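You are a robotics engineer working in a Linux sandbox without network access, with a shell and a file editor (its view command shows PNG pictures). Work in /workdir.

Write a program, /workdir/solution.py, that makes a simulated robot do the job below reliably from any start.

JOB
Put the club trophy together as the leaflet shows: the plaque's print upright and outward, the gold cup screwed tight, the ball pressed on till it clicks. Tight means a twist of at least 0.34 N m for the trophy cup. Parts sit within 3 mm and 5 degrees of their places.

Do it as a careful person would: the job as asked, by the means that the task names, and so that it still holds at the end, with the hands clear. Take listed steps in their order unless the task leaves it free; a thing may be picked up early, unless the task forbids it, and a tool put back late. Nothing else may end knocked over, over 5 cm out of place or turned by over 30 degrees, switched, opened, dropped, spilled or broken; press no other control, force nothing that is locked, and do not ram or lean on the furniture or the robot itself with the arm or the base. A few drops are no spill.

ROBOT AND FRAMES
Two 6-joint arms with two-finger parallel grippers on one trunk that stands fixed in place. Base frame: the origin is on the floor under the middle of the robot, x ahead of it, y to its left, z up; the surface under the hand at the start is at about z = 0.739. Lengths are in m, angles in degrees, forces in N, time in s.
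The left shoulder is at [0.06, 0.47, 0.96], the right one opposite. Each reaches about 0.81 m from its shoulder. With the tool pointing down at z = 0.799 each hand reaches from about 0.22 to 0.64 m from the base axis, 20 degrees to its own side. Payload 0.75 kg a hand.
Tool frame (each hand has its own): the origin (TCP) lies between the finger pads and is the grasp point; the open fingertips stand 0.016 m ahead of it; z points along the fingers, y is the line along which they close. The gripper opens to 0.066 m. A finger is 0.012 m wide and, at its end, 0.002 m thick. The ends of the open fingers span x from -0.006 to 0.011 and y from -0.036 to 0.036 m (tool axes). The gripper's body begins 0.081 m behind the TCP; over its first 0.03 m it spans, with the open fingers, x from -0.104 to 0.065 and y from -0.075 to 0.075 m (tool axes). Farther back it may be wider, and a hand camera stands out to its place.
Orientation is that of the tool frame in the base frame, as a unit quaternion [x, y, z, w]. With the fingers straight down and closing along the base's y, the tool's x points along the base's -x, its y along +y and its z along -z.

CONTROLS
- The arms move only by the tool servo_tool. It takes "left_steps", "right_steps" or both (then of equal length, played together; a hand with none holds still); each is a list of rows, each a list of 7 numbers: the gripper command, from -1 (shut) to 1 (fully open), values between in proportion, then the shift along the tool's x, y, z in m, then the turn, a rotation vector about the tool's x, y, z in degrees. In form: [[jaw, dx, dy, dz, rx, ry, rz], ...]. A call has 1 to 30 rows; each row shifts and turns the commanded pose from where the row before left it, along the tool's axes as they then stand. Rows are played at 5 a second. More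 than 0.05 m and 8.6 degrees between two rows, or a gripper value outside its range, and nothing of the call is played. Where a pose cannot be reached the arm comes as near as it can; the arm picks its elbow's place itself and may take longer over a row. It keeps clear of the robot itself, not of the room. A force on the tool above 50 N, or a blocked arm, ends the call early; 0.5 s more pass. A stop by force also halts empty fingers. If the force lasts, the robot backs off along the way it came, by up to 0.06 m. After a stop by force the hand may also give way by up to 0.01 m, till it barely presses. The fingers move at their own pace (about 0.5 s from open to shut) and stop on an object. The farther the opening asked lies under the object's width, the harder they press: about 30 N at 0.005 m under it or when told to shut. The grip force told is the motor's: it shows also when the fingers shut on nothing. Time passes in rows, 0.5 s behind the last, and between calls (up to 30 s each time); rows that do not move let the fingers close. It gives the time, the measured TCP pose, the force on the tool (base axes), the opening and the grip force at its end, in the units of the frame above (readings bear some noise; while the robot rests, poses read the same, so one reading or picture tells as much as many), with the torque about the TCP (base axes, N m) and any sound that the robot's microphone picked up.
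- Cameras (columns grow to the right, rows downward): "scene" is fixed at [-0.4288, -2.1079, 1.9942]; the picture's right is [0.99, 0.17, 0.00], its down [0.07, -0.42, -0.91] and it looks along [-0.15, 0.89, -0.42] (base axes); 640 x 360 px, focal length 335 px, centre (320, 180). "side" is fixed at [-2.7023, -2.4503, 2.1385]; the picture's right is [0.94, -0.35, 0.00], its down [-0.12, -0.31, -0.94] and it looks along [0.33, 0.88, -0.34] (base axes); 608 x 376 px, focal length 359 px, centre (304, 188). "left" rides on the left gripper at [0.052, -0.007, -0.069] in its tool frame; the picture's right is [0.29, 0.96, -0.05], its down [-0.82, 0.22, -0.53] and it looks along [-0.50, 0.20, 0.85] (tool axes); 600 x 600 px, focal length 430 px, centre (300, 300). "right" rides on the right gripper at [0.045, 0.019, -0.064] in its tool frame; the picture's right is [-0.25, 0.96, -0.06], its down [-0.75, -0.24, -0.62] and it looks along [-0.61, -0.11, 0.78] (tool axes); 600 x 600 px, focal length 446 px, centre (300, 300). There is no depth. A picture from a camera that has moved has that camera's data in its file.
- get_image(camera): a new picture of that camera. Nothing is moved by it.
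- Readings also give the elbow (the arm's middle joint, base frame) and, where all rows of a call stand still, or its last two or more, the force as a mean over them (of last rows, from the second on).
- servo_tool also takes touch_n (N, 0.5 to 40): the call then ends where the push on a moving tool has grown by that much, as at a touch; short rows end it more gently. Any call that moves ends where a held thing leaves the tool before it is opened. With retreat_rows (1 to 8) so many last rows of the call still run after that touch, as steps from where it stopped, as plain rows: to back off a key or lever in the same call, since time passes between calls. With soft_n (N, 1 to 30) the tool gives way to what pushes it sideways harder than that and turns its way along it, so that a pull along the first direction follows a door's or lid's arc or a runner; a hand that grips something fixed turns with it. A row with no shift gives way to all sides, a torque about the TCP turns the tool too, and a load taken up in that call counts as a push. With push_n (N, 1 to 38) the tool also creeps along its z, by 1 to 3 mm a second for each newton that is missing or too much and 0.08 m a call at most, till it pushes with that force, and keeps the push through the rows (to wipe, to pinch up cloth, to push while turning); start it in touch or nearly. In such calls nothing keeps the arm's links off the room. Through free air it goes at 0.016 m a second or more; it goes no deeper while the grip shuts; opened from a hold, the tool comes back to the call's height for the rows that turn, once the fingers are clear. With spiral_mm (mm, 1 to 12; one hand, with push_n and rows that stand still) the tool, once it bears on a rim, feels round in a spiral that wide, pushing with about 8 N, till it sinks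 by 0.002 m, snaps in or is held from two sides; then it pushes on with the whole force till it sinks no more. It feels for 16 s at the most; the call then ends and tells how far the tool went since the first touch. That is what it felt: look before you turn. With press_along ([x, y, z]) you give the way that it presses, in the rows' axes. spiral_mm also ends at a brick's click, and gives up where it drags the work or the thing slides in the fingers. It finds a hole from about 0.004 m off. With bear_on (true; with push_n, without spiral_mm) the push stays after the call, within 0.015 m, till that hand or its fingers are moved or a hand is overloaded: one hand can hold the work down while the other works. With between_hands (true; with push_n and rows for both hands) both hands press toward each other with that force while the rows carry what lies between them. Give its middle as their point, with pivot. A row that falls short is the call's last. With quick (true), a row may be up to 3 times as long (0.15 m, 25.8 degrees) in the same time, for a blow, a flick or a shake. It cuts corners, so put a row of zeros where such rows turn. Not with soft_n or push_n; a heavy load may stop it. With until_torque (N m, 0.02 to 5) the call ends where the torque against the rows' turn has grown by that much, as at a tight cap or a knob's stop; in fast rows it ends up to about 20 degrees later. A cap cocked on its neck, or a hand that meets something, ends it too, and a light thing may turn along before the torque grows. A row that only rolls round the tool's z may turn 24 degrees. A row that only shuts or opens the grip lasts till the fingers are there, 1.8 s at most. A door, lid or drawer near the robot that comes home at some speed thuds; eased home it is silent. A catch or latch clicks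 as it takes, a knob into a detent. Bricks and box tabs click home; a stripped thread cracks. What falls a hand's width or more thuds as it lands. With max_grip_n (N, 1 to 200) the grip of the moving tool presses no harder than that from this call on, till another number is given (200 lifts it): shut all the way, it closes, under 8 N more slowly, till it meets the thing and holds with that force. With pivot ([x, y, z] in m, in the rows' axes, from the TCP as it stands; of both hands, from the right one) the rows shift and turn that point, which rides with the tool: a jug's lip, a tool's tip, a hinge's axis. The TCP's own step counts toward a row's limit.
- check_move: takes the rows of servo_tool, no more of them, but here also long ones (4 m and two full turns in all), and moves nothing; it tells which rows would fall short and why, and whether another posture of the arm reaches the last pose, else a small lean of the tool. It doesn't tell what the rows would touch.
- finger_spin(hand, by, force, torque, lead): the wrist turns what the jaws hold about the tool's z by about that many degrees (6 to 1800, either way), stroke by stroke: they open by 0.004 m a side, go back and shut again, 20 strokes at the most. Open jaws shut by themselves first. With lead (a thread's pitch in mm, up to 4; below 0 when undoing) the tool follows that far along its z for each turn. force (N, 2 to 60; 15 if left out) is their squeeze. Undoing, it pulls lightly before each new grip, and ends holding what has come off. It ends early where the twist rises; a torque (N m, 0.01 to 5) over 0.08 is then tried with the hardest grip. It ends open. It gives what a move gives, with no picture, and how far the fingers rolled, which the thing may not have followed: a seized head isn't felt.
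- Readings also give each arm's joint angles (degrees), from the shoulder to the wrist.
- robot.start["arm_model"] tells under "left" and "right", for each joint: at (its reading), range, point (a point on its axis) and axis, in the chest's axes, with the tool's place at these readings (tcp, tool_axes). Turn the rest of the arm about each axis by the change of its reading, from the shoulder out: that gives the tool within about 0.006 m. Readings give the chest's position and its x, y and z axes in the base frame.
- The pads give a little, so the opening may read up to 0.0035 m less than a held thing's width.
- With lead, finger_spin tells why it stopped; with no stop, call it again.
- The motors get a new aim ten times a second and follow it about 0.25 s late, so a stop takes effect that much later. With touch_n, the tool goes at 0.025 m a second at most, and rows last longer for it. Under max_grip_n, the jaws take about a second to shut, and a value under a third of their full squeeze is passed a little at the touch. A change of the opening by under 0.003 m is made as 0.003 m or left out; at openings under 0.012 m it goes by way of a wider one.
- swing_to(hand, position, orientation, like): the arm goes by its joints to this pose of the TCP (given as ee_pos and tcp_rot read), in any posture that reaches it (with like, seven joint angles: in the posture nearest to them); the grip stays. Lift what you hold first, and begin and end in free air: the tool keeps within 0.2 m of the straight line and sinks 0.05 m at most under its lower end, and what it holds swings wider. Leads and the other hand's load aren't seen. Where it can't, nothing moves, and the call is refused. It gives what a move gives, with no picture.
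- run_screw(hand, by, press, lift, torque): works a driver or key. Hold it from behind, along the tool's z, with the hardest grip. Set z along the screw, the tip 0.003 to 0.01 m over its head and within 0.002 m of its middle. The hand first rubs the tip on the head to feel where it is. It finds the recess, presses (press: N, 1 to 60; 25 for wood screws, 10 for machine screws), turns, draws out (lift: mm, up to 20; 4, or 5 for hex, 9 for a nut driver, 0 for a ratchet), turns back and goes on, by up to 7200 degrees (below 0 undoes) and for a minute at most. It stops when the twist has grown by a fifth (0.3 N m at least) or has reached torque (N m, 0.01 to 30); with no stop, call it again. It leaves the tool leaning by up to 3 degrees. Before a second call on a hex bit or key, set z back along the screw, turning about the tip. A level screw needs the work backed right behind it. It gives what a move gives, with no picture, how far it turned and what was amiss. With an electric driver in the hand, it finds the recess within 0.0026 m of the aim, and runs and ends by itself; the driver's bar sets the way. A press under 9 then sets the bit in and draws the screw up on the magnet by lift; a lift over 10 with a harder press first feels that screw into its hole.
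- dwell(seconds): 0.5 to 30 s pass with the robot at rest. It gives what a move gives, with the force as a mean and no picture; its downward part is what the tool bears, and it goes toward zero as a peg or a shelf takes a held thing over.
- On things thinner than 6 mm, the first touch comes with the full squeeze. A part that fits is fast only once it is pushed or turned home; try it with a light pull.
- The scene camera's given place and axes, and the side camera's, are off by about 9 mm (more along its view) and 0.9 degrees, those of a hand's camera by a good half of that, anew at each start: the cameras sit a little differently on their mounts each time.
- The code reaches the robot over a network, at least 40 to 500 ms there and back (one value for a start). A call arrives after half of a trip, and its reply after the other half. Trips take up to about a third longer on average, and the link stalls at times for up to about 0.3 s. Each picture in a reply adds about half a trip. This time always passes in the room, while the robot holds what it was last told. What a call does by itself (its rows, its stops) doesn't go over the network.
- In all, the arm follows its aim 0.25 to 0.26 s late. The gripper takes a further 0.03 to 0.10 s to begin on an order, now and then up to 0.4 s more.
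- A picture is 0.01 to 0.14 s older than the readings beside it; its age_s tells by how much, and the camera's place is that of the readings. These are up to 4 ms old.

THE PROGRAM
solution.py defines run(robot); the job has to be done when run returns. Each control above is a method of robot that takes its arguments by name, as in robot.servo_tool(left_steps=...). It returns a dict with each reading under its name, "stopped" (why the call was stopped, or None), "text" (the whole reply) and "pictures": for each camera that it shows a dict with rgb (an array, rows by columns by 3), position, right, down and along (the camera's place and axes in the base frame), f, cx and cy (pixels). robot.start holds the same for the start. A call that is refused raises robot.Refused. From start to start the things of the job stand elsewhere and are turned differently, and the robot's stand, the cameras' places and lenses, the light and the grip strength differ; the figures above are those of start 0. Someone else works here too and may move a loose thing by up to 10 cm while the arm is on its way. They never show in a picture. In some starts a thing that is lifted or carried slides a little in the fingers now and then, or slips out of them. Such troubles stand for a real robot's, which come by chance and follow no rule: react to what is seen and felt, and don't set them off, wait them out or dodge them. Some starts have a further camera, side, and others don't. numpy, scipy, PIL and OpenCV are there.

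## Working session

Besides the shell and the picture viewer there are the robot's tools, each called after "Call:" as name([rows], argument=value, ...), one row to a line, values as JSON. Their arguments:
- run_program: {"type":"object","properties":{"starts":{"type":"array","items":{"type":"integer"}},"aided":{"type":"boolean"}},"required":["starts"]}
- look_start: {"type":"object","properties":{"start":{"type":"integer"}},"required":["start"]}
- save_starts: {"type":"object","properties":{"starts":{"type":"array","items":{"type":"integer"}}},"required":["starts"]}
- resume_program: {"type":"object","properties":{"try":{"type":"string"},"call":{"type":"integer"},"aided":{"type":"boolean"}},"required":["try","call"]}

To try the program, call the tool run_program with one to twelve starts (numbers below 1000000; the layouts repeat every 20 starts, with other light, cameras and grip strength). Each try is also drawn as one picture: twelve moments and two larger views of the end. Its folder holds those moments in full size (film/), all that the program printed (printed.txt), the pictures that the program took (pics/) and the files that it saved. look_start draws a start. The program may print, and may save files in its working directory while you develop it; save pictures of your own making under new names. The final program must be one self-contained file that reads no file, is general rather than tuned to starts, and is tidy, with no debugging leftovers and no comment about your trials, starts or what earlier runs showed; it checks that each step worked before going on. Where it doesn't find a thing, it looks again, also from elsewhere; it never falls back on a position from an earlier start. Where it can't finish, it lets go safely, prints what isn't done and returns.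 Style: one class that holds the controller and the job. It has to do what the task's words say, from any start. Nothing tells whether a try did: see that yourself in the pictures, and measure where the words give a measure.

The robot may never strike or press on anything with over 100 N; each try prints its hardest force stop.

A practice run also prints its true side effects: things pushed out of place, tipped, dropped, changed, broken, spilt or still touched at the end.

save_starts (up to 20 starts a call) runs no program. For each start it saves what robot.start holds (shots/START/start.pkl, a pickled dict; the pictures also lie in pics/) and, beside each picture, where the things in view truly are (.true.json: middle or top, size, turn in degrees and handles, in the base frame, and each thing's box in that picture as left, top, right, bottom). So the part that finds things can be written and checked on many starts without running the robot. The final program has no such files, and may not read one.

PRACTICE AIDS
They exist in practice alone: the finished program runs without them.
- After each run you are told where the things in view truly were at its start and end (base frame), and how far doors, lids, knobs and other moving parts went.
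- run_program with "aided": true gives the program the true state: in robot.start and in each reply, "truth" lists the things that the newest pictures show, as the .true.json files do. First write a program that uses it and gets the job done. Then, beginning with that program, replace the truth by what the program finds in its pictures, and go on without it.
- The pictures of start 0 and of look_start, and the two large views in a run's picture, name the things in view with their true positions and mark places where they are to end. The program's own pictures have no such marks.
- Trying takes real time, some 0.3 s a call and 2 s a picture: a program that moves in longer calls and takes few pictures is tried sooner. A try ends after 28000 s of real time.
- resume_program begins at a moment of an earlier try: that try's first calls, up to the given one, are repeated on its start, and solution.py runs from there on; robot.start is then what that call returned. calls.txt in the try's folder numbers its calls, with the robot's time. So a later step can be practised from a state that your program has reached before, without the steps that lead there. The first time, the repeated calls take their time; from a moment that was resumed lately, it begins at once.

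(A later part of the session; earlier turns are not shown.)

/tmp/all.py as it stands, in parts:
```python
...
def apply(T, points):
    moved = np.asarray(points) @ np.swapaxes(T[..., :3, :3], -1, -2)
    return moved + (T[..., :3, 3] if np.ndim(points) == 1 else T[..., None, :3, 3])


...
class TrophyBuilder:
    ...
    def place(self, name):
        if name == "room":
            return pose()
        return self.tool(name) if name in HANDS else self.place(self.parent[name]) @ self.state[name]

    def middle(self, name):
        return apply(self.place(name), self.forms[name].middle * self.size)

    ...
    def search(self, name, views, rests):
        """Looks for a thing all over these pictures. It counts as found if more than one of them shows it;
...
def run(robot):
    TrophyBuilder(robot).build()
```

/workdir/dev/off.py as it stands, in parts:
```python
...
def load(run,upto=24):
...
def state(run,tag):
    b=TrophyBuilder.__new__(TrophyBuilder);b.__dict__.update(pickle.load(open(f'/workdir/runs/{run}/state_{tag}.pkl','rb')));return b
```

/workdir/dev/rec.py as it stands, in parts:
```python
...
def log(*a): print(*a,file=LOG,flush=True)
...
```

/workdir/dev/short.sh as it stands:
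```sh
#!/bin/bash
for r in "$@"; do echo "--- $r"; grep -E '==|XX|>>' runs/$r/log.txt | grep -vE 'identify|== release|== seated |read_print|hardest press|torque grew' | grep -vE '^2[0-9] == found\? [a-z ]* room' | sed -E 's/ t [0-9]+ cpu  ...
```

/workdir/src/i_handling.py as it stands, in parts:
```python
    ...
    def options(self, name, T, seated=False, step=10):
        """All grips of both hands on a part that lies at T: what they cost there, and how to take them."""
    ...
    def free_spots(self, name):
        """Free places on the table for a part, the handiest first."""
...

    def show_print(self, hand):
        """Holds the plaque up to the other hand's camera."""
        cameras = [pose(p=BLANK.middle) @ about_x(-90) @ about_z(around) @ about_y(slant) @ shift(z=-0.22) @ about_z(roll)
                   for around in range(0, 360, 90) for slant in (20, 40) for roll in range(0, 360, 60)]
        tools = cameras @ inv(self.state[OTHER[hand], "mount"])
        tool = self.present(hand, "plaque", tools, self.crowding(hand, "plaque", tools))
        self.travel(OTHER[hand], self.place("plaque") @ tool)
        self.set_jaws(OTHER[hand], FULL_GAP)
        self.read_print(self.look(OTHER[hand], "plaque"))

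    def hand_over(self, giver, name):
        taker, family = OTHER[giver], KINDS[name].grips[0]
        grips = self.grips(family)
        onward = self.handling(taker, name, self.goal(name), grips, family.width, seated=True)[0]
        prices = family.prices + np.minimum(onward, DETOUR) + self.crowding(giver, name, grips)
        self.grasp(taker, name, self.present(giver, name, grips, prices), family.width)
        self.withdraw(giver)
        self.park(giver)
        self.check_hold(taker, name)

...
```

Call:
run_program(starts=[0,1,2,3,4,5,14,19], aided=true)

```text
start 0: the program ran to its end; ended at 973 s after 509 calls; force stops 0; side effects: none; picture: runs/023_start0/film.png
truly, at the start (base frame, m): trophy base middle [0.543, 0.0, 0.798], turned -161.0 degrees; model cue middle [0.555, -0.18, 0.826], turned -86.0 degrees; model cue middle [0.559, -0.233, 0.826], turned -86.0 degrees; trophy column middle [0.395, 0.108, 0.768], turned 140.0 degrees; marble disc middle [0.466, 0.137, 0.745], turned 81.0 degrees; plaque middle [0.427, -0.211, 0.768], turned -86.0 degrees; trophy cup middle [0.538, 0.235, 0.768], turned 8.0 degrees; ball finial middle [0.424, -0.089, 0.753], turned 99.0 degrees
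truly, at the end (base frame, m): trophy base middle [0.386, -0.089, 0.798], turned 169.0 degrees; model cue middle [0.391, -0.122, 0.857], turned -33.0 degrees; model cue middle [0.366, -0.134, 0.856], turned -156.0 degrees; trophy column middle [0.388, -0.08, 0.806], turned 30.0 degrees; marble disc middle [0.388, -0.08, 0.841], turned -40.0 degrees; plaque middle [0.397, -0.034, 0.768], turned 169.0 degrees; trophy cup middle [0.388, -0.08, 0.876], turned 108.0 degrees; ball finial middle [0.388, -0.08, 0.916], turned -135.0 degrees
The trophy is put together.

start 1: the program ran to its end; ended at 1010 s after 499 calls; force stops 0; side effects: none; picture: runs/023_start1/film.png
truly, at the start (base frame, m): trophy base middle [0.357, -0.201, 0.797], turned -112.0 degrees; model cue middle [0.433, -0.325, 0.827], turned -94.0 degrees; model cue middle [0.428, -0.383, 0.827], turned -94.0 degrees; trophy column middle [0.386, 0.24, 0.763], turned 86.0 degrees; marble disc middle [0.363, 0.141, 0.738], turned -35.0 degrees; plaque middle [0.301, -0.344, 0.763], turned -94.0 degrees; trophy cup middle [0.403, 0.001, 0.763], turned -138.0 degrees; ball finial middle [0.405, -0.498, 0.752], turned -44.0 degrees; wiring chart middle [0.617, -0.362, 0.859], turned 86.0 degrees; trophy leaflet middle [0.667, 0.069, 0.859], turned -94.0 degrees
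truly, at the end (base frame, m): trophy base middle [0.304, -0.095, 0.797], turned -125.0 degrees; model cue middle [0.339, -0.105, 0.861], turned -45.0 degrees; model cue middle [0.341, -0.136, 0.861], turned -2.0 degrees; trophy column middle [0.295, -0.089, 0.806], turned 91.0 degrees; marble disc middle [0.296, -0.089, 0.844], turned 35.0 degrees; plaque middle [0.253, -0.059, 0.763], turned -125.0 degrees; trophy cup middle [0.296, -0.089, 0.883], turned 179.0 degrees; ball finial middle [0.295, -0.089, 0.927], turned -149.0 degrees
The trophy is put together.

start 2: the program ran to its end; ended at 1049 s after 493 calls; force stops 0; side effects: none; picture: runs/023_start2/film.png
truly, at the start (base frame, m): trophy base middle [0.458, 0.028, 0.805], turned 176.0 degrees; model cue middle [0.505, -0.126, 0.836], turned -85.0 degrees; model cue middle [0.51, -0.185, 0.836], turned -85.0 degrees; trophy column middle [0.323, 0.04, 0.772], turned -84.0 degrees; marble disc middle [0.48, 0.216, 0.746], turned -178.0 degrees; plaque middle [0.378, -0.165, 0.772], turned -85.0 degrees; trophy cup middle [0.33, 0.298, 0.772], turned 8.0 degrees; ball finial middle [0.322, -0.105, 0.76], turned 125.0 degrees; trophy leaflet middle [0.66, 0.315, 0.863], turned -85.0 degrees; wiring chart middle [0.693, -0.135, 0.863], turned 95.0 degrees
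truly, at the end (base frame, m): trophy base middle [0.352, -0.034, 0.805], turned -176.0 degrees; model cue middle [0.505, -0.126, 0.836], turned -85.0 degrees; model cue middle [0.51, -0.185, 0.836], turned -85.0 degrees; trophy column middle [0.324, 0.162, 0.772], turned -72.0 degrees; marble disc middle [0.48, 0.216, 0.746], turned -178.0 degrees; plaque middle [0.378, -0.165, 0.772], turned -85.0 degrees; trophy cup middle [0.33, 0.298, 0.772], turned 8.0 degrees; ball finial middle [0.369, -0.268, 0.755], turned 131.0 degrees
Not done: plaque, column, disc, cup, ball, first cue, second cue

start 3: the program ran to its end; ended at 1021 s after 486 calls; force stops 0; side effects: none; picture: runs/023_start3/film.png
truly, at the start (base frame, m): trophy base middle [0.353, 0.09, 0.795], turned 13.0 degrees; model cue middle [0.411, -0.259, 0.824], turned -85.0 degrees; model cue middle [0.415, -0.313, 0.824], turned -85.0 degrees; trophy column middle [0.306, -0.186, 0.764], turned -160.0 degrees; marble disc middle [0.259, 0.184, 0.74], turned -132.0 degrees; plaque middle [0.283, -0.295, 0.764], turned -85.0 degrees; trophy cup middle [0.329, -0.048, 0.764], turned 8.0 degrees; ball finial middle [0.334, -0.402, 0.754], turned -35.0 degrees; trophy leaflet middle [0.55, 0.187, 0.861], turned -77.0 degrees; wiring chart middle [0.598, -0.262, 0.861], turned 95.0 degrees
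truly, at the end (base frame, m): trophy base middle [0.306, 0.08, 0.795], turned -13.0 degrees; model cue middle [0.302, 0.114, 0.855], turned 86.0 degrees; model cue middle [0.328, 0.126, 0.855], turned -159.0 degrees; trophy column middle [0.303, 0.07, 0.804], turned 88.0 degrees; marble disc middle [0.303, 0.072, 0.84], turned 144.0 degrees; plaque middle [0.293, 0.024, 0.764], turned -13.0 degrees; trophy cup middle [0.303, 0.071, 0.875], turned -34.0 degrees; ball finial middle [0.304, 0.071, 0.917], turned -65.0 degrees; trophy leaflet middle [0.55, 0.187, 0.861], turned -77.0 degrees; wiring chart middle [0.598, -0.262, 0.861], turned 95.0 degrees
The trophy is put together.

start 4: the program ran to its end; ended at 1018 s after 515 calls; force stops 0; side effects: none; picture: runs/023_start4/film.png
truly, at the start (base frame, m): trophy base middle [0.446, -0.043, 0.804], turned -68.0 degrees; model cue middle [0.469, -0.191, 0.831], turned -86.0 degrees; model cue middle [0.473, -0.244, 0.831], turned -86.0 degrees; trophy column middle [0.368, 0.114, 0.773], turned -21.0 degrees; marble disc middle [0.281, -0.012, 0.75], turned 49.0 degrees; plaque middle [0.341, -0.224, 0.773], turned -86.0 degrees; trophy cup middle [0.454, 0.214, 0.773], turned 61.0 degrees; ball finial middle [0.271, -0.12, 0.758], turned 52.0 degrees; wiring chart middle [0.656, -0.195, 0.879], turned 94.0 degrees; trophy leaflet middle [0.626, 0.234, 0.879], turned -86.0 degrees
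truly, at the end (base frame, m): trophy base middle [0.396, -0.08, 0.804], turned -67.0 degrees; model cue middle [0.421, -0.057, 0.862], turned -16.0 degrees; model cue middle [0.446, -0.071, 0.862], turned -129.0 degrees; trophy column middle [0.388, -0.084, 0.812], turned -14.0 degrees; marble disc middle [0.388, -0.084, 0.847], turned 65.0 degrees; plaque middle [0.345, -0.103, 0.773], turned -67.0 degrees; trophy cup middle [0.388, -0.084, 0.882], turned -99.0 degrees; ball finial middle [0.388, -0.084, 0.923], turned -72.0 degrees
disc: the disc isn't where it was
The trophy is put together.

start 5: the program ran to its end; ended at 1137 s after 538 calls; force stops 0; side effects: none; picture: runs/023_start5/film.png
truly, at the start (base frame, m): trophy base middle [0.383, 0.1, 0.812], turned -37.0 degrees; model cue middle [0.421, -0.096, 0.843], turned -83.0 degrees; model cue middle [0.428, -0.155, 0.843], turned -83.0 degrees; trophy column middle [0.257, -0.02, 0.779], turned 42.0 degrees; marble disc middle [0.319, 0.328, 0.753], turned 6.0 degrees; plaque middle [0.296, -0.14, 0.779], turned -83.0 degrees; trophy cup middle [0.255, 0.203, 0.779], turned 32.0 degrees; ball finial middle [0.241, -0.167, 0.767], turned 70.0 degrees; trophy leaflet middle [0.562, 0.35, 0.876], turned -80.0 degrees; wiring chart middle [0.609, -0.098, 0.876], turned 97.0 degrees
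truly, at the end (base frame, m): trophy base middle [0.352, 0.058, 0.812], turned -42.0 degrees; model cue middle [0.367, 0.092, 0.877], turned -77.0 degrees; model cue middle [0.398, 0.09, 0.877], turned -170.0 degrees; trophy column middle [0.346, 0.051, 0.821], turned -161.0 degrees; marble disc middle [0.345, 0.051, 0.86], turned -96.0 degrees; plaque middle [0.311, 0.012, 0.779], turned -42.0 degrees; trophy cup middle [0.346, 0.051, 0.898], turned -14.0 degrees; ball finial middle [0.345, 0.05, 0.943], turned -110.0 degrees; trophy leaflet middle [0.562, 0.35, 0.876], turned -80.0 degrees
The trophy is put together.

start 14: the program ran to its end; ended at 811 s after 398 calls; force stops 0; side effects: none; picture: runs/023_start14/film.png
truly, at the start (base frame, m): trophy base middle [0.362, -0.022, 0.801], turned 15.0 degrees; model cue middle [0.421, -0.255, 0.828], turned -91.0 degrees; model cue middle [0.421, -0.308, 0.828], turned -91.0 degrees; trophy column middle [0.242, 0.314, 0.771], turned 77.0 degrees; marble disc middle [0.424, 0.226, 0.747], turned -100.0 degrees; plaque middle [0.291, -0.276, 0.771], turned -91.0 degrees; trophy cup middle [0.407, 0.096, 0.771], turned 137.0 degrees; ball finial middle [0.379, -0.294, 0.76], turned 24.0 degrees; trophy leaflet middle [0.62, 0.146, 0.868], turned -91.0 degrees; wiring chart middle [0.607, -0.275, 0.868], turned 89.0 degrees
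truly, at the end (base frame, m): trophy base middle [0.312, -0.031, 0.801], turned -10.0 degrees; model cue middle [0.421, -0.255, 0.828], turned -91.0 degrees; model cue middle [0.421, -0.308, 0.828], turned -91.0 degrees; trophy column middle [0.31, -0.041, 0.809], turned 176.0 degrees; marble disc middle [0.31, -0.04, 0.844], turned 19.0 degrees; plaque middle [0.302, -0.086, 0.771], turned -10.0 degrees; trophy cup middle [0.31, -0.04, 0.879], turned -149.0 degrees; ball finial middle [0.379, -0.294, 0.76], turned 24.0 degrees
ball: there is no place to set the ball down
ball: there is no place to set the ball down
ball: there is no place to set the ball down
ball: there is no place to set the ball down
ball: there is no place to set the ball down
ball: there is no place to set the ball down
ball: there is no place to set the ball down
ball: there is no place to set the ball down
ball: there is no place to set the ball down
ball: there is no place to set the ball down
ball: there is no place to set the ball down
ball: there is no place to set the ball down
ball: there is no place to set the ball down
ball: there is no place to set the ball down
ball: there is no place to set the ball down
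ball: there is no place to set the ball down
ball: there is no place to set the ball down
ball: there is no place to set the ball down
ball: there is no place to set the ball down
ball: there is no place to set the ball down
ball: there is no place to set the ball down
ball: there is no place to set the ball down
ball: there is no place to set the ball down
ball: there is no place to set the ball down
Not done: ball, first cue, second cue

start 19: the program ran to its end; ended at 1101 s after 506 calls; force stops 0; side effects: none; picture: runs/023_start19/film.png
truly, at the start (base frame, m): trophy base middle [0.313, 0.009, 0.803], turned 166.0 degrees; model cue middle [0.422, -0.131, 0.833], turned -86.0 degrees; model cue middle [0.426, -0.189, 0.833], turned -86.0 degrees; trophy column middle [0.405, 0.326, 0.77], turned -55.0 degrees; marble disc middle [0.375, 0.16, 0.744], turned -160.0 degrees; plaque middle [0.294, -0.168, 0.77], turned -86.0 degrees; trophy cup middle [0.257, 0.375, 0.77], turned 114.0 degrees; ball finial middle [0.471, -0.066, 0.758], turned -48.0 degrees; trophy leaflet middle [0.568, 0.291, 0.866], turned -79.0 degrees; wiring chart middle [0.609, -0.141, 0.866], turned 94.0 degrees
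truly, at the end (base frame, m): trophy base middle [0.291, -0.039, 0.803], turned 165.0 degrees; model cue middle [0.294, -0.075, 0.867], turned -141.0 degrees; model cue middle [0.265, -0.087, 0.867], turned -130.0 degrees; trophy column middle [0.294, -0.029, 0.812], turned -179.0 degrees; marble disc middle [0.294, -0.029, 0.85], turned -170.0 degrees; plaque middle [0.306, 0.021, 0.77], turned 165.0 degrees; trophy cup middle [0.293, -0.029, 0.888], turned 158.0 degrees; ball finial middle [0.293, -0.028, 0.932], turned 59.0 degrees; trophy leaflet middle [0.568, 0.291, 0.866], turned -79.0 degrees
disc: the disc isn't where it was
The trophy is put together.
```

```bash
cd /workdir; dev/short.sh 023_start2 | head -32; dev/short.sh 023_start14 | tail -8
```

```text
--- 023_start2
2 == survey
28 == find_peg
32 == pick ball right cost 0.2 tilt 90 [-0. 1. -0.] at [ 326. -108. 760.] up -0.55
45 == put_down right ball
56 == pick column left cost 0.0 tilt 0 [-0. -0. 43.] at [328. 37. 772.] up 1.00
68 == put_down left column
79 == drag [0.46 0.03] [ 0.36 -0.02]
98 == drag [ 0.37 -0.01] [ 0.35 -0.03]
119 == drag [ 0.36 -0.03] [ 0.35 -0.03]
138 == drag [ 0.36 -0.03] [ 0.35 -0.03]
158 == drag [ 0.36 -0.03] [ 0.35 -0.03]
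175 == drag [ 0.36 -0.03] [ 0.35 -0.03]
194 == drag [ 0.36 -0.03] [ 0.35 -0.03]
212 == drag [ 0.36 -0.03] [ 0.35 -0.03]
229 == drag [ 0.36 -0.03] [ 0.35 -0.03]
247 == drag [ 0.36 -0.03] [ 0.35 -0.03]
265 == drag [ 0.36 -0.03] [ 0.35 -0.03]
283 == drag [ 0.36 -0.03] [ 0.35 -0.03]
301 == drag [ 0.36 -0.03] [ 0.35 -0.03]
319 == drag [ 0.36 -0.03] [ 0.35 -0.03]
337 == drag [ 0.36 -0.03] [ 0.35 -0.03]
355 == drag [ 0.36 -0.03] [ 0.35 -0.03]
375 == drag [ 0.36 -0.03] [ 0.35 -0.03]
394 == drag [ 0.36 -0.03] [ 0.35 -0.03]
414 == drag [ 0.36 -0.03] [ 0.35 -0.03]
434 == drag [ 0.36 -0.03] [ 0.35 -0.03]
452 == drag [ 0.36 -0.03] [ 0.35 -0.03]
471 == drag [ 0.35 -0.03] [ 0.35 -0.03]
== END []
144 == pick cup left cost 0.0 tilt 10 [-0. -0. 49.] at [403. 98. 769.] up 1.00
155 == insert left cup
173 == seated? cup True [-0.4 0.4 4.9 | -0.3 0.1 0.0]
173 == screw
392 == seated? cup True [0.0 -0.2 0.7 | 0.1 0.1 -0.0]
392 == find_peg
396 XX ('there is no place to set the ball down') < fetch relay
== END ['base', 'plaque', 'column', 'disc', 'cup']
```

```bash
cd /workdir && awk '$1>=119 && $1<=139' runs/023_start2/log.txt | cut -c1-130; cat dev/off.py; ls runs/023_start14 | grep state | tr '\n' ' '; python dev/pics.py 023_start14 2 500 394 396 -f
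```

```text
119 look left  bas(0.9 s0.70 d1.2) 
119 == drag [ 0.36 -0.03] [ 0.35 -0.03] t 272 cpu 74
123 look left  bas(0.3 s0.68 d1.2) 
124  glide [-0.0 -1.0 0.5 | 0.0 0.0 0.2] F [-2.7, 4.4, 1.7] gap 19.9 
125 look left  bas(0.2 s0.80 d0.6) 
126  settle 1 [-0.5 -0.0 -2.7 | -0.1 0.0 -0.1] -> [0.2 0.1 0.4 | -0.1 0.0 -0.2]
127  glide [0.3 -0.6 0.9 | 0.0 -0.2 -0.0] F [-3.3, 5.3, 2.8] gap 19.9 
128  settle 1 [-1.1 0.3 -2.1 | -0.1 0.0 0.2] -> [0.4 0.2 1.0 | -0.1 0.1 -0.1]
130  glide [7.5 4.3 -0.2 | 0.3 -0.1 0.8] F [6.9, 6.5, -1.7] gap 6.1 
133  glide [-1.0 -0.3 -1.6 | 0.4 -0.1 -0.1] F [2.7, -4.8, -3.3] gap 19.1 
135 look right  bas(0.8 s0.62 d1.9) 
138 look left  bas(0.9 s0.63 d2.4) 
138 == drag [ 0.36 -0.03] [ 0.35 -0.03] t 313 cpu 76
# offline survey: B,views=load(run)
exec(open('/workdir/dev/replay.py').read())
def load(run,upto=24):
    R=replies(run);_,_,st=next(R)
    b=TrophyBuilder(Record(start=st));views=[]
    for h in HANDS: b.photograph(h,st['pictures'][h])
    for i,(n,kw,r) in enumerate(R):
        if i+1>upto: break
        if n=='get_image': v=b.photograph(kw['camera'],r['pictures'][kw['camera']]);v.n=i+1;views.append(v)
        else: b.note(r)
    return b,views
def state(run,tag):
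    b=TrophyBuilder.__new__(TrophyBuilder);b.__dict__.update(pickle.load(open(f'/workdir/runs/{run}/state_{tag}.pkl','rb')));return b
state_109.pkl state_112.pkl state_124.pkl state_141.pkl state_144.pkl state_155.pkl state_170.pkl state_2.pkl state_392.pkl state_396.pkl state_46.pkl state_60.pkl state_77.pkl state_81.pkl state_92.pkl state_end.pkl 
```

View /tmp/m.png

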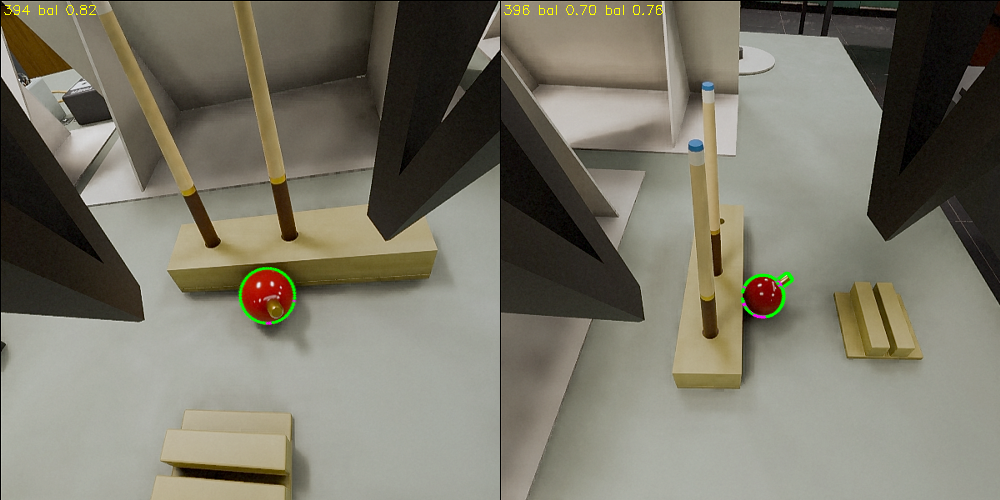

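```bash
cd /workdir && cat > /tmp/t.py <<'E'
exec(open('/workdir/dev/off.py').read())
np.set_printoptions(precision=2,suppress=True,linewidth=200)
b=state('023_start14','396');n='ball'
print(b.middle(n),b.place(n)[:3,2],b.size, apply(inv(b.place('rack')),b.middle(n)))
costs,plans=b.options(n,b.place(n));print(len(costs),np.isfinite(costs).sum())
for i in costs.argsort()[:12]:
    if np.isfinite(costs[i]): p=plans[i];T=b.place(n)@p.grip;print(i,p.hand,p.width,'%.1f'%costs[i],'z',T[:3,2],'y',T[:3,1],'peg in tool',-p.grip[2,:3])
print(np.array(b.free_spots(n)[:8]).T,len(b.free_spots(n)))
E
python /tmp/t.py; python - <<'E'
import pickle
for s in (14,34):
    import json,glob
    for f in glob.glob(f'/workdir/shots/{s}/pics/*scene.true.json'):
        for t in json.load(open(f)) if isinstance(json.load(open(f)),list) else json.load(open(f)).get('things',[]):
            if 'ball' in str(t.get('name')): print(s,t)
E
```

```text
[ 0.38 -0.29  0.76] [ 0.76  0.34 -0.56] 0.9671799603730336 [-0.01 -0.04  0.02]
526 1
296 right 0.034 8.4 z [ 0.5   0.35 -0.79] y [ 0.21 -0.93 -0.28] peg in tool [-0.34 -0.   -0.94]
[[ 0.29  0.25  0.33  0.37  0.33  0.37  0.33  0.33]
 [-0.16 -0.16 -0.2  -0.28 -0.16 -0.16 -0.4  -0.36]] 51
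14 {'name': 'ball finial', 'centre': [0.379, -0.294, 0.76], 'size': [0.032, 0.033, 0.043], 'yaw': 24.0, 'tilt': 123, 'foot_top_z': [0.735, 0.786]}
34 {'name': 'ball finial', 'centre': [0.379, -0.294, 0.76], 'size': [0.032, 0.033, 0.043], 'yaw': 24.0, 'tilt': 123, 'foot_top_z': [0.735, 0.786]}
```

```bash
cd /workdir && cat > dev/sum.py <<'E'
# sum.py run...: one compact digest per run
import sys,re,glob
for r in sys.argv[1:]:
  for d in sorted(glob.glob(f'/workdir/runs/{r}*'),key=lambda s:int(s.split('start')[-1])):
    L=open(d+'/log.txt').read().split('\n');o=[];tw=[];looks=0;neg=0
    for l in L:
        w=l.split()
        if len(w)<3: continue
        if w[1]=='twist': tw.append(float(w[2]))
        if w[1]=='look': neg+=len(re.findall(r'\(-\d',l))
        if w[1]=='XX':
            e='XX%s:%s'%(w[0],re.search(r'\(["\'](.*?)["\']\)|$',l).group(1))
            if e[:70]!=o[-1]: o.append(e[:70])
        if w[1]=='settle' and int(w[2])>=9: o.append('S'+w[0])
        if w[0]=='>>' and re.search('thud|crack',l): o.append('thud'+w[1])
        if w[1]!='==': continue
        if w[2]=='insert': t0=int(w[0])
        if w[2]=='release' and 'room' not in l: o.append('%s/%d'%(w[4][:3],int(w[0])-t0))
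        if w[2] in('drag','put_down','hand_over','show_print','survey','screw','press'): o.append(w[2]+(':'+w[4][:3] if w[2]=='put_down' else ''))
        if w[2]=='seated?':
            v=[float(x) for x in re.findall(r'-?\d+\.\d',l)];o.append('(%s%.1f,%.1f,%.0f)'%('' if 'True' in l else 'NO%s '%w[0],(v[0]**2+v[1]**2)**.5,v[2],(v[3]**2+v[4]**2)**.5))
    print(d.split('/')[-1],' '.join(o).replace(' (','('),'tw',max(tw,default=0),'neg',neg)
E
python dev/sum.py 023
```

```text
023_start0 survey put_down:bal drag pla/16(1.1,-1.7,0) col/14(0.5,0.5,0) dis/22(0.6,0.9,0) cup/17(0.5,3.3,0) screw(0.6,0.7,1) bal/27(2.9,3.1,1) press(2.1,1.4,1) fir/16(0.4,0.4,2) sec/15(0.4,0.6,2) tw 0.76 neg 2
023_start1 survey drag pla/19(0.8,-0.1,2) col/13(0.5,0.5,1) dis/14(0.4,0.5,0) cup/16(0.2,4.6,0) screw(0.7,0.7,0) put_down:bal bal/16(1.9,2.1,0) press(2.6,1.9,0) fir/17(1.5,0.1,1) sec/20(0.4,0.0,2) tw 0.79 neg 1
023_start2 survey put_down:bal put_down:col drag drag drag drag drag drag drag drag drag drag drag drag drag drag drag drag drag drag drag drag drag drag tw 0 neg 0
023_start3 survey drag pla/18(1.2,0.6,1) col/15(0.6,0.6,0) dis/19(0.4,1.1,0) cup/14(0.3,4.3,0) screw(0.2,0.7,0) bal/15(1.4,2.1,0) press(2.1,1.2,0) fir/21(0.1,0.4,1) sec/17(1.2,1.0,2) tw 0.78 neg 4
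023_start4 survey drag pla/18(0.1,-0.2,0) col/14(0.4,0.6,1) XX119:the disc isn't where it was dis/15(1.0,0.7,0) cup/16(0.2,4.8,0) screw(0.4,0.2,1) bal/17(1.5,2.6,0) press(1.8,1.4,0) fir/19(0.3,0.4,1) sec/17(0.5,-1.3,2) tw 0.82 neg 2
023_start5 survey drag pla/50(1.5,-5.9,2) col/15(0.9,0.2,0) dis/16(0.6,0.5,0) cup/18(0.1,4.8,0) screw(0.3,1.1,0) put_down:bal bal/19(3.1,3.4,0) press(0.5,0.5,0) fir/18(0.9,0.7,1) sec/20(1.1,0.9,1) tw 0.8 neg 0
023_start14 survey drag pla/15(0.9,-1.2,1) col/15(0.5,0.1,1) dis/15(1.2,1.0,0) cup/13(0.6,4.9,0) screw(0.2,0.7,0) XX396:there is no place to set the ball down tw 0.93 neg 0
023_start19 survey drag pla/21(0.8,-0.6,1) col/14(0.8,0.1,0) XX131:the disc isn't where it was dis/18(0.6,1.0,0) cup/18(0.1,4.1,1) screw(0.4,0.2,0) put_down:bal bal/13(2.1,2.5,0) press(1.6,1.0,0) fir/18(1.0,0.7,1) sec/15(2.2,0.2,1) tw 0.79 neg 1
```

```bash
cd /workdir && awk '/== pick plaque/{p=1} /== pick column/{p=0} p' runs/023_start5/log.txt | grep -v settle | sed -E 's/\| [-0-9. ]+\] F/] F/' | cut -c1-135
```

```text
48 == pick plaque right cost 0.0 tilt 10 [30.  0. 47.] at [ 300. -138.  779.] up 1.00 t 138 cpu 63
52 look right  pla(0.8 s0.84 d1.3) 
53  glide [-0.5 0.8 0.6 ] F [0.5, 0.9, 2.5] gap 17.6 
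54 look right  pla(0.8 s0.87 d0.8) 
56  glide [-0.4 0.1 0.2 ] F [1.1, -0.5, 1.4] gap 17.6 
59  glide [-0.2 0.3 -0.8 ] F [-0.1, 1.0, -4.2] gap 3.1 [69.1 -125.9 39.4 | -0.1 -0.3 -47.0]
60 look right  pla(0.5 s0.89 d3.2) plaque [68.2 -124.9 37.0 | -0.6 -0.6 -47.2]
60 == insert right plaque t 165 cpu 64
62 look right  pla(0.5 s0.90 d1.7) plaque [-0.6 1.7 64.2 | 0.6 -1.3 -0.1]
64 look left  bas(0.6 s0.72 d2.4) pla(0.9 s0.75 d5.5) plaque [1.8 2.1 68.2 | 1.0 -0.2 0.1]
67 look left  bas(0.8 s0.57 d1.1) pla(0.9 s0.70 d0.5) plaque [1.7 2.1 68.6 | 1.0 -0.1 0.0]
68  glide [-0.4 -0.4 0.0 ] F [1.2, 0.4, 2.2] gap 3.1 [-0.0 -0.5 43.6 | 0.1 -0.1 0.1]
72 look left  bas(0.8 s0.58 d0.1) pla(0.9 s0.74 d0.3) plaque [-0.2 0.6 39.5 | 0.1 0.0 0.1]
75  glide [0.8 1.3 6.8 ] F [1.1, 1.0, 14.3] gap 3.3 [-0.0 2.1 37.4 | 0.5 -0.1 -0.2]
77 look right  pla(0.5 s0.86 d2.2) plaque [-0.7 2.5 35.7 | 0.5 -1.1 -0.3]
78 look left  bas(0.8 s0.58 d0.2) pla(0.9 s0.76 d1.7) plaque [-0.2 2.4 37.3 | 0.6 -0.2 -0.1]
79  glide [0.2 -0.5 -0.8 ] F [0.6, 0.0, -4.0] gap 3.1 [0.5 2.0 55.7 | 0.5 -0.5 -0.0]
80 look right  pla(0.5 s0.87 d1.5) plaque [0.2 2.0 54.5 | 0.4 -1.2 0.0]
82 look left  bas(0.7 s0.62 d0.7) pla(0.9 s0.75 d2.0) plaque [1.4 2.0 56.0 | 0.5 -0.6 0.0]
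83  glide [0.2 -0.2 -1.8 ] F [-3.5, -3.6, -0.2] gap 3.1 [0.4 -0.2 41.8 | -0.1 -0.0 0.2]
84 look left  bas(0.6 s0.64 d0.3) pla(0.9 s0.71 d0.7) plaque [0.2 -0.6 41.1 | -0.1 -0.0 0.1]
88  glide [1.1 1.2 6.4 ] F [2.2, 1.7, 14.9] gap 3.3 [0.3 2.1 36.9 | 0.4 -0.1 -0.1]
90 look right  pla(0.5 s0.83 d1.8) plaque [-0.2 2.0 35.6 | 0.4 -1.0 -0.3]
91 look left  bas(0.7 s0.62 d0.1) pla(0.9 s0.72 d1.9) plaque [0.6 2.0 37.2 | 0.4 -0.4 -0.2]
92  glide [-0.0 -1.1 -0.9 ] F [-0.8, 0.5, -4.2] gap 3.1 [1.5 1.0 55.6 | 0.3 -0.7 -0.2]
93 look right  pla(0.5 s0.90 d1.8) plaque [1.2 1.2 54.2 | 0.3 -1.4 -0.2]
96 look left  bas(0.3 s0.69 d1.4) pla(0.8 s0.68 d1.9) plaque [1.7 0.9 55.9 | 0.4 -0.7 0.1]
97  glide [-0.3 -0.1 -0.1 ] F [0.4, -0.6, 1.1] gap 3.1 [-0.0 -0.1 43.4 | 0.1 -0.2 -0.1]
101 look left  bas(0.3 s0.66 d0.3) pla(0.8 s0.76 d1.3) plaque [0.8 0.2 42.6 | 0.2 -0.1 -0.1]
105  glide [0.3 0.0 0.1 ] F [-0.6, 1.0, 2.1] gap 3.1 [0.4 0.2 30.5 | -0.1 -0.2 -0.1]
106 look left  bas(0.3 s0.65 d0.2) pla(0.6 s0.68 d0.6) plaque [0.5 0.4 30.0 | -0.2 -0.1 -0.0]
107  glide [0.4 -0.2 0.7 ] F [0.8, 0.9, 1.5] gap 3.1 [0.6 0.1 16.6 | -0.1 -0.1 -0.1]
108  glide [0.3 0.1 0.6 ] F [0.7, 1.0, 2.4] gap 3.1 [0.3 0.1 3.2 | -0.1 -0.1 -0.0]
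109  glide [0.5 0.3 2.0 ] F [0.0, -0.2, 5.0] gap 3.1 [0.4 0.5 -0.1 | -0.1 -0.1 -0.0]
110 look left  bas(0.3 s0.70 d0.1) pla(0.4 s0.73 d0.1) plaque [0.4 0.5 -0.1 | -0.1 0.0 0.1]
110 == release right plaque base t 259 cpu 69
112  glide [0.4 -0.9 -0.3 ] F [-1.1, -0.9, -2.8] gap 17.2 
112 == seated plaque t 265 cpu 69
115 look right  bas(0.5 s0.65 d0.7) pla(0.8 s0.70 d5.7) 
115 == seated? plaque True [-0.1 -1.5 -5.9 | -1.9 -0.6 -0.5]
```

```bash
cd /workdir && python dev/pics.py 023_start5 3 430 64:pla 72:pla 78:pla 91:pla 101:pla 115:pla -f
```

```text
(no output)
```

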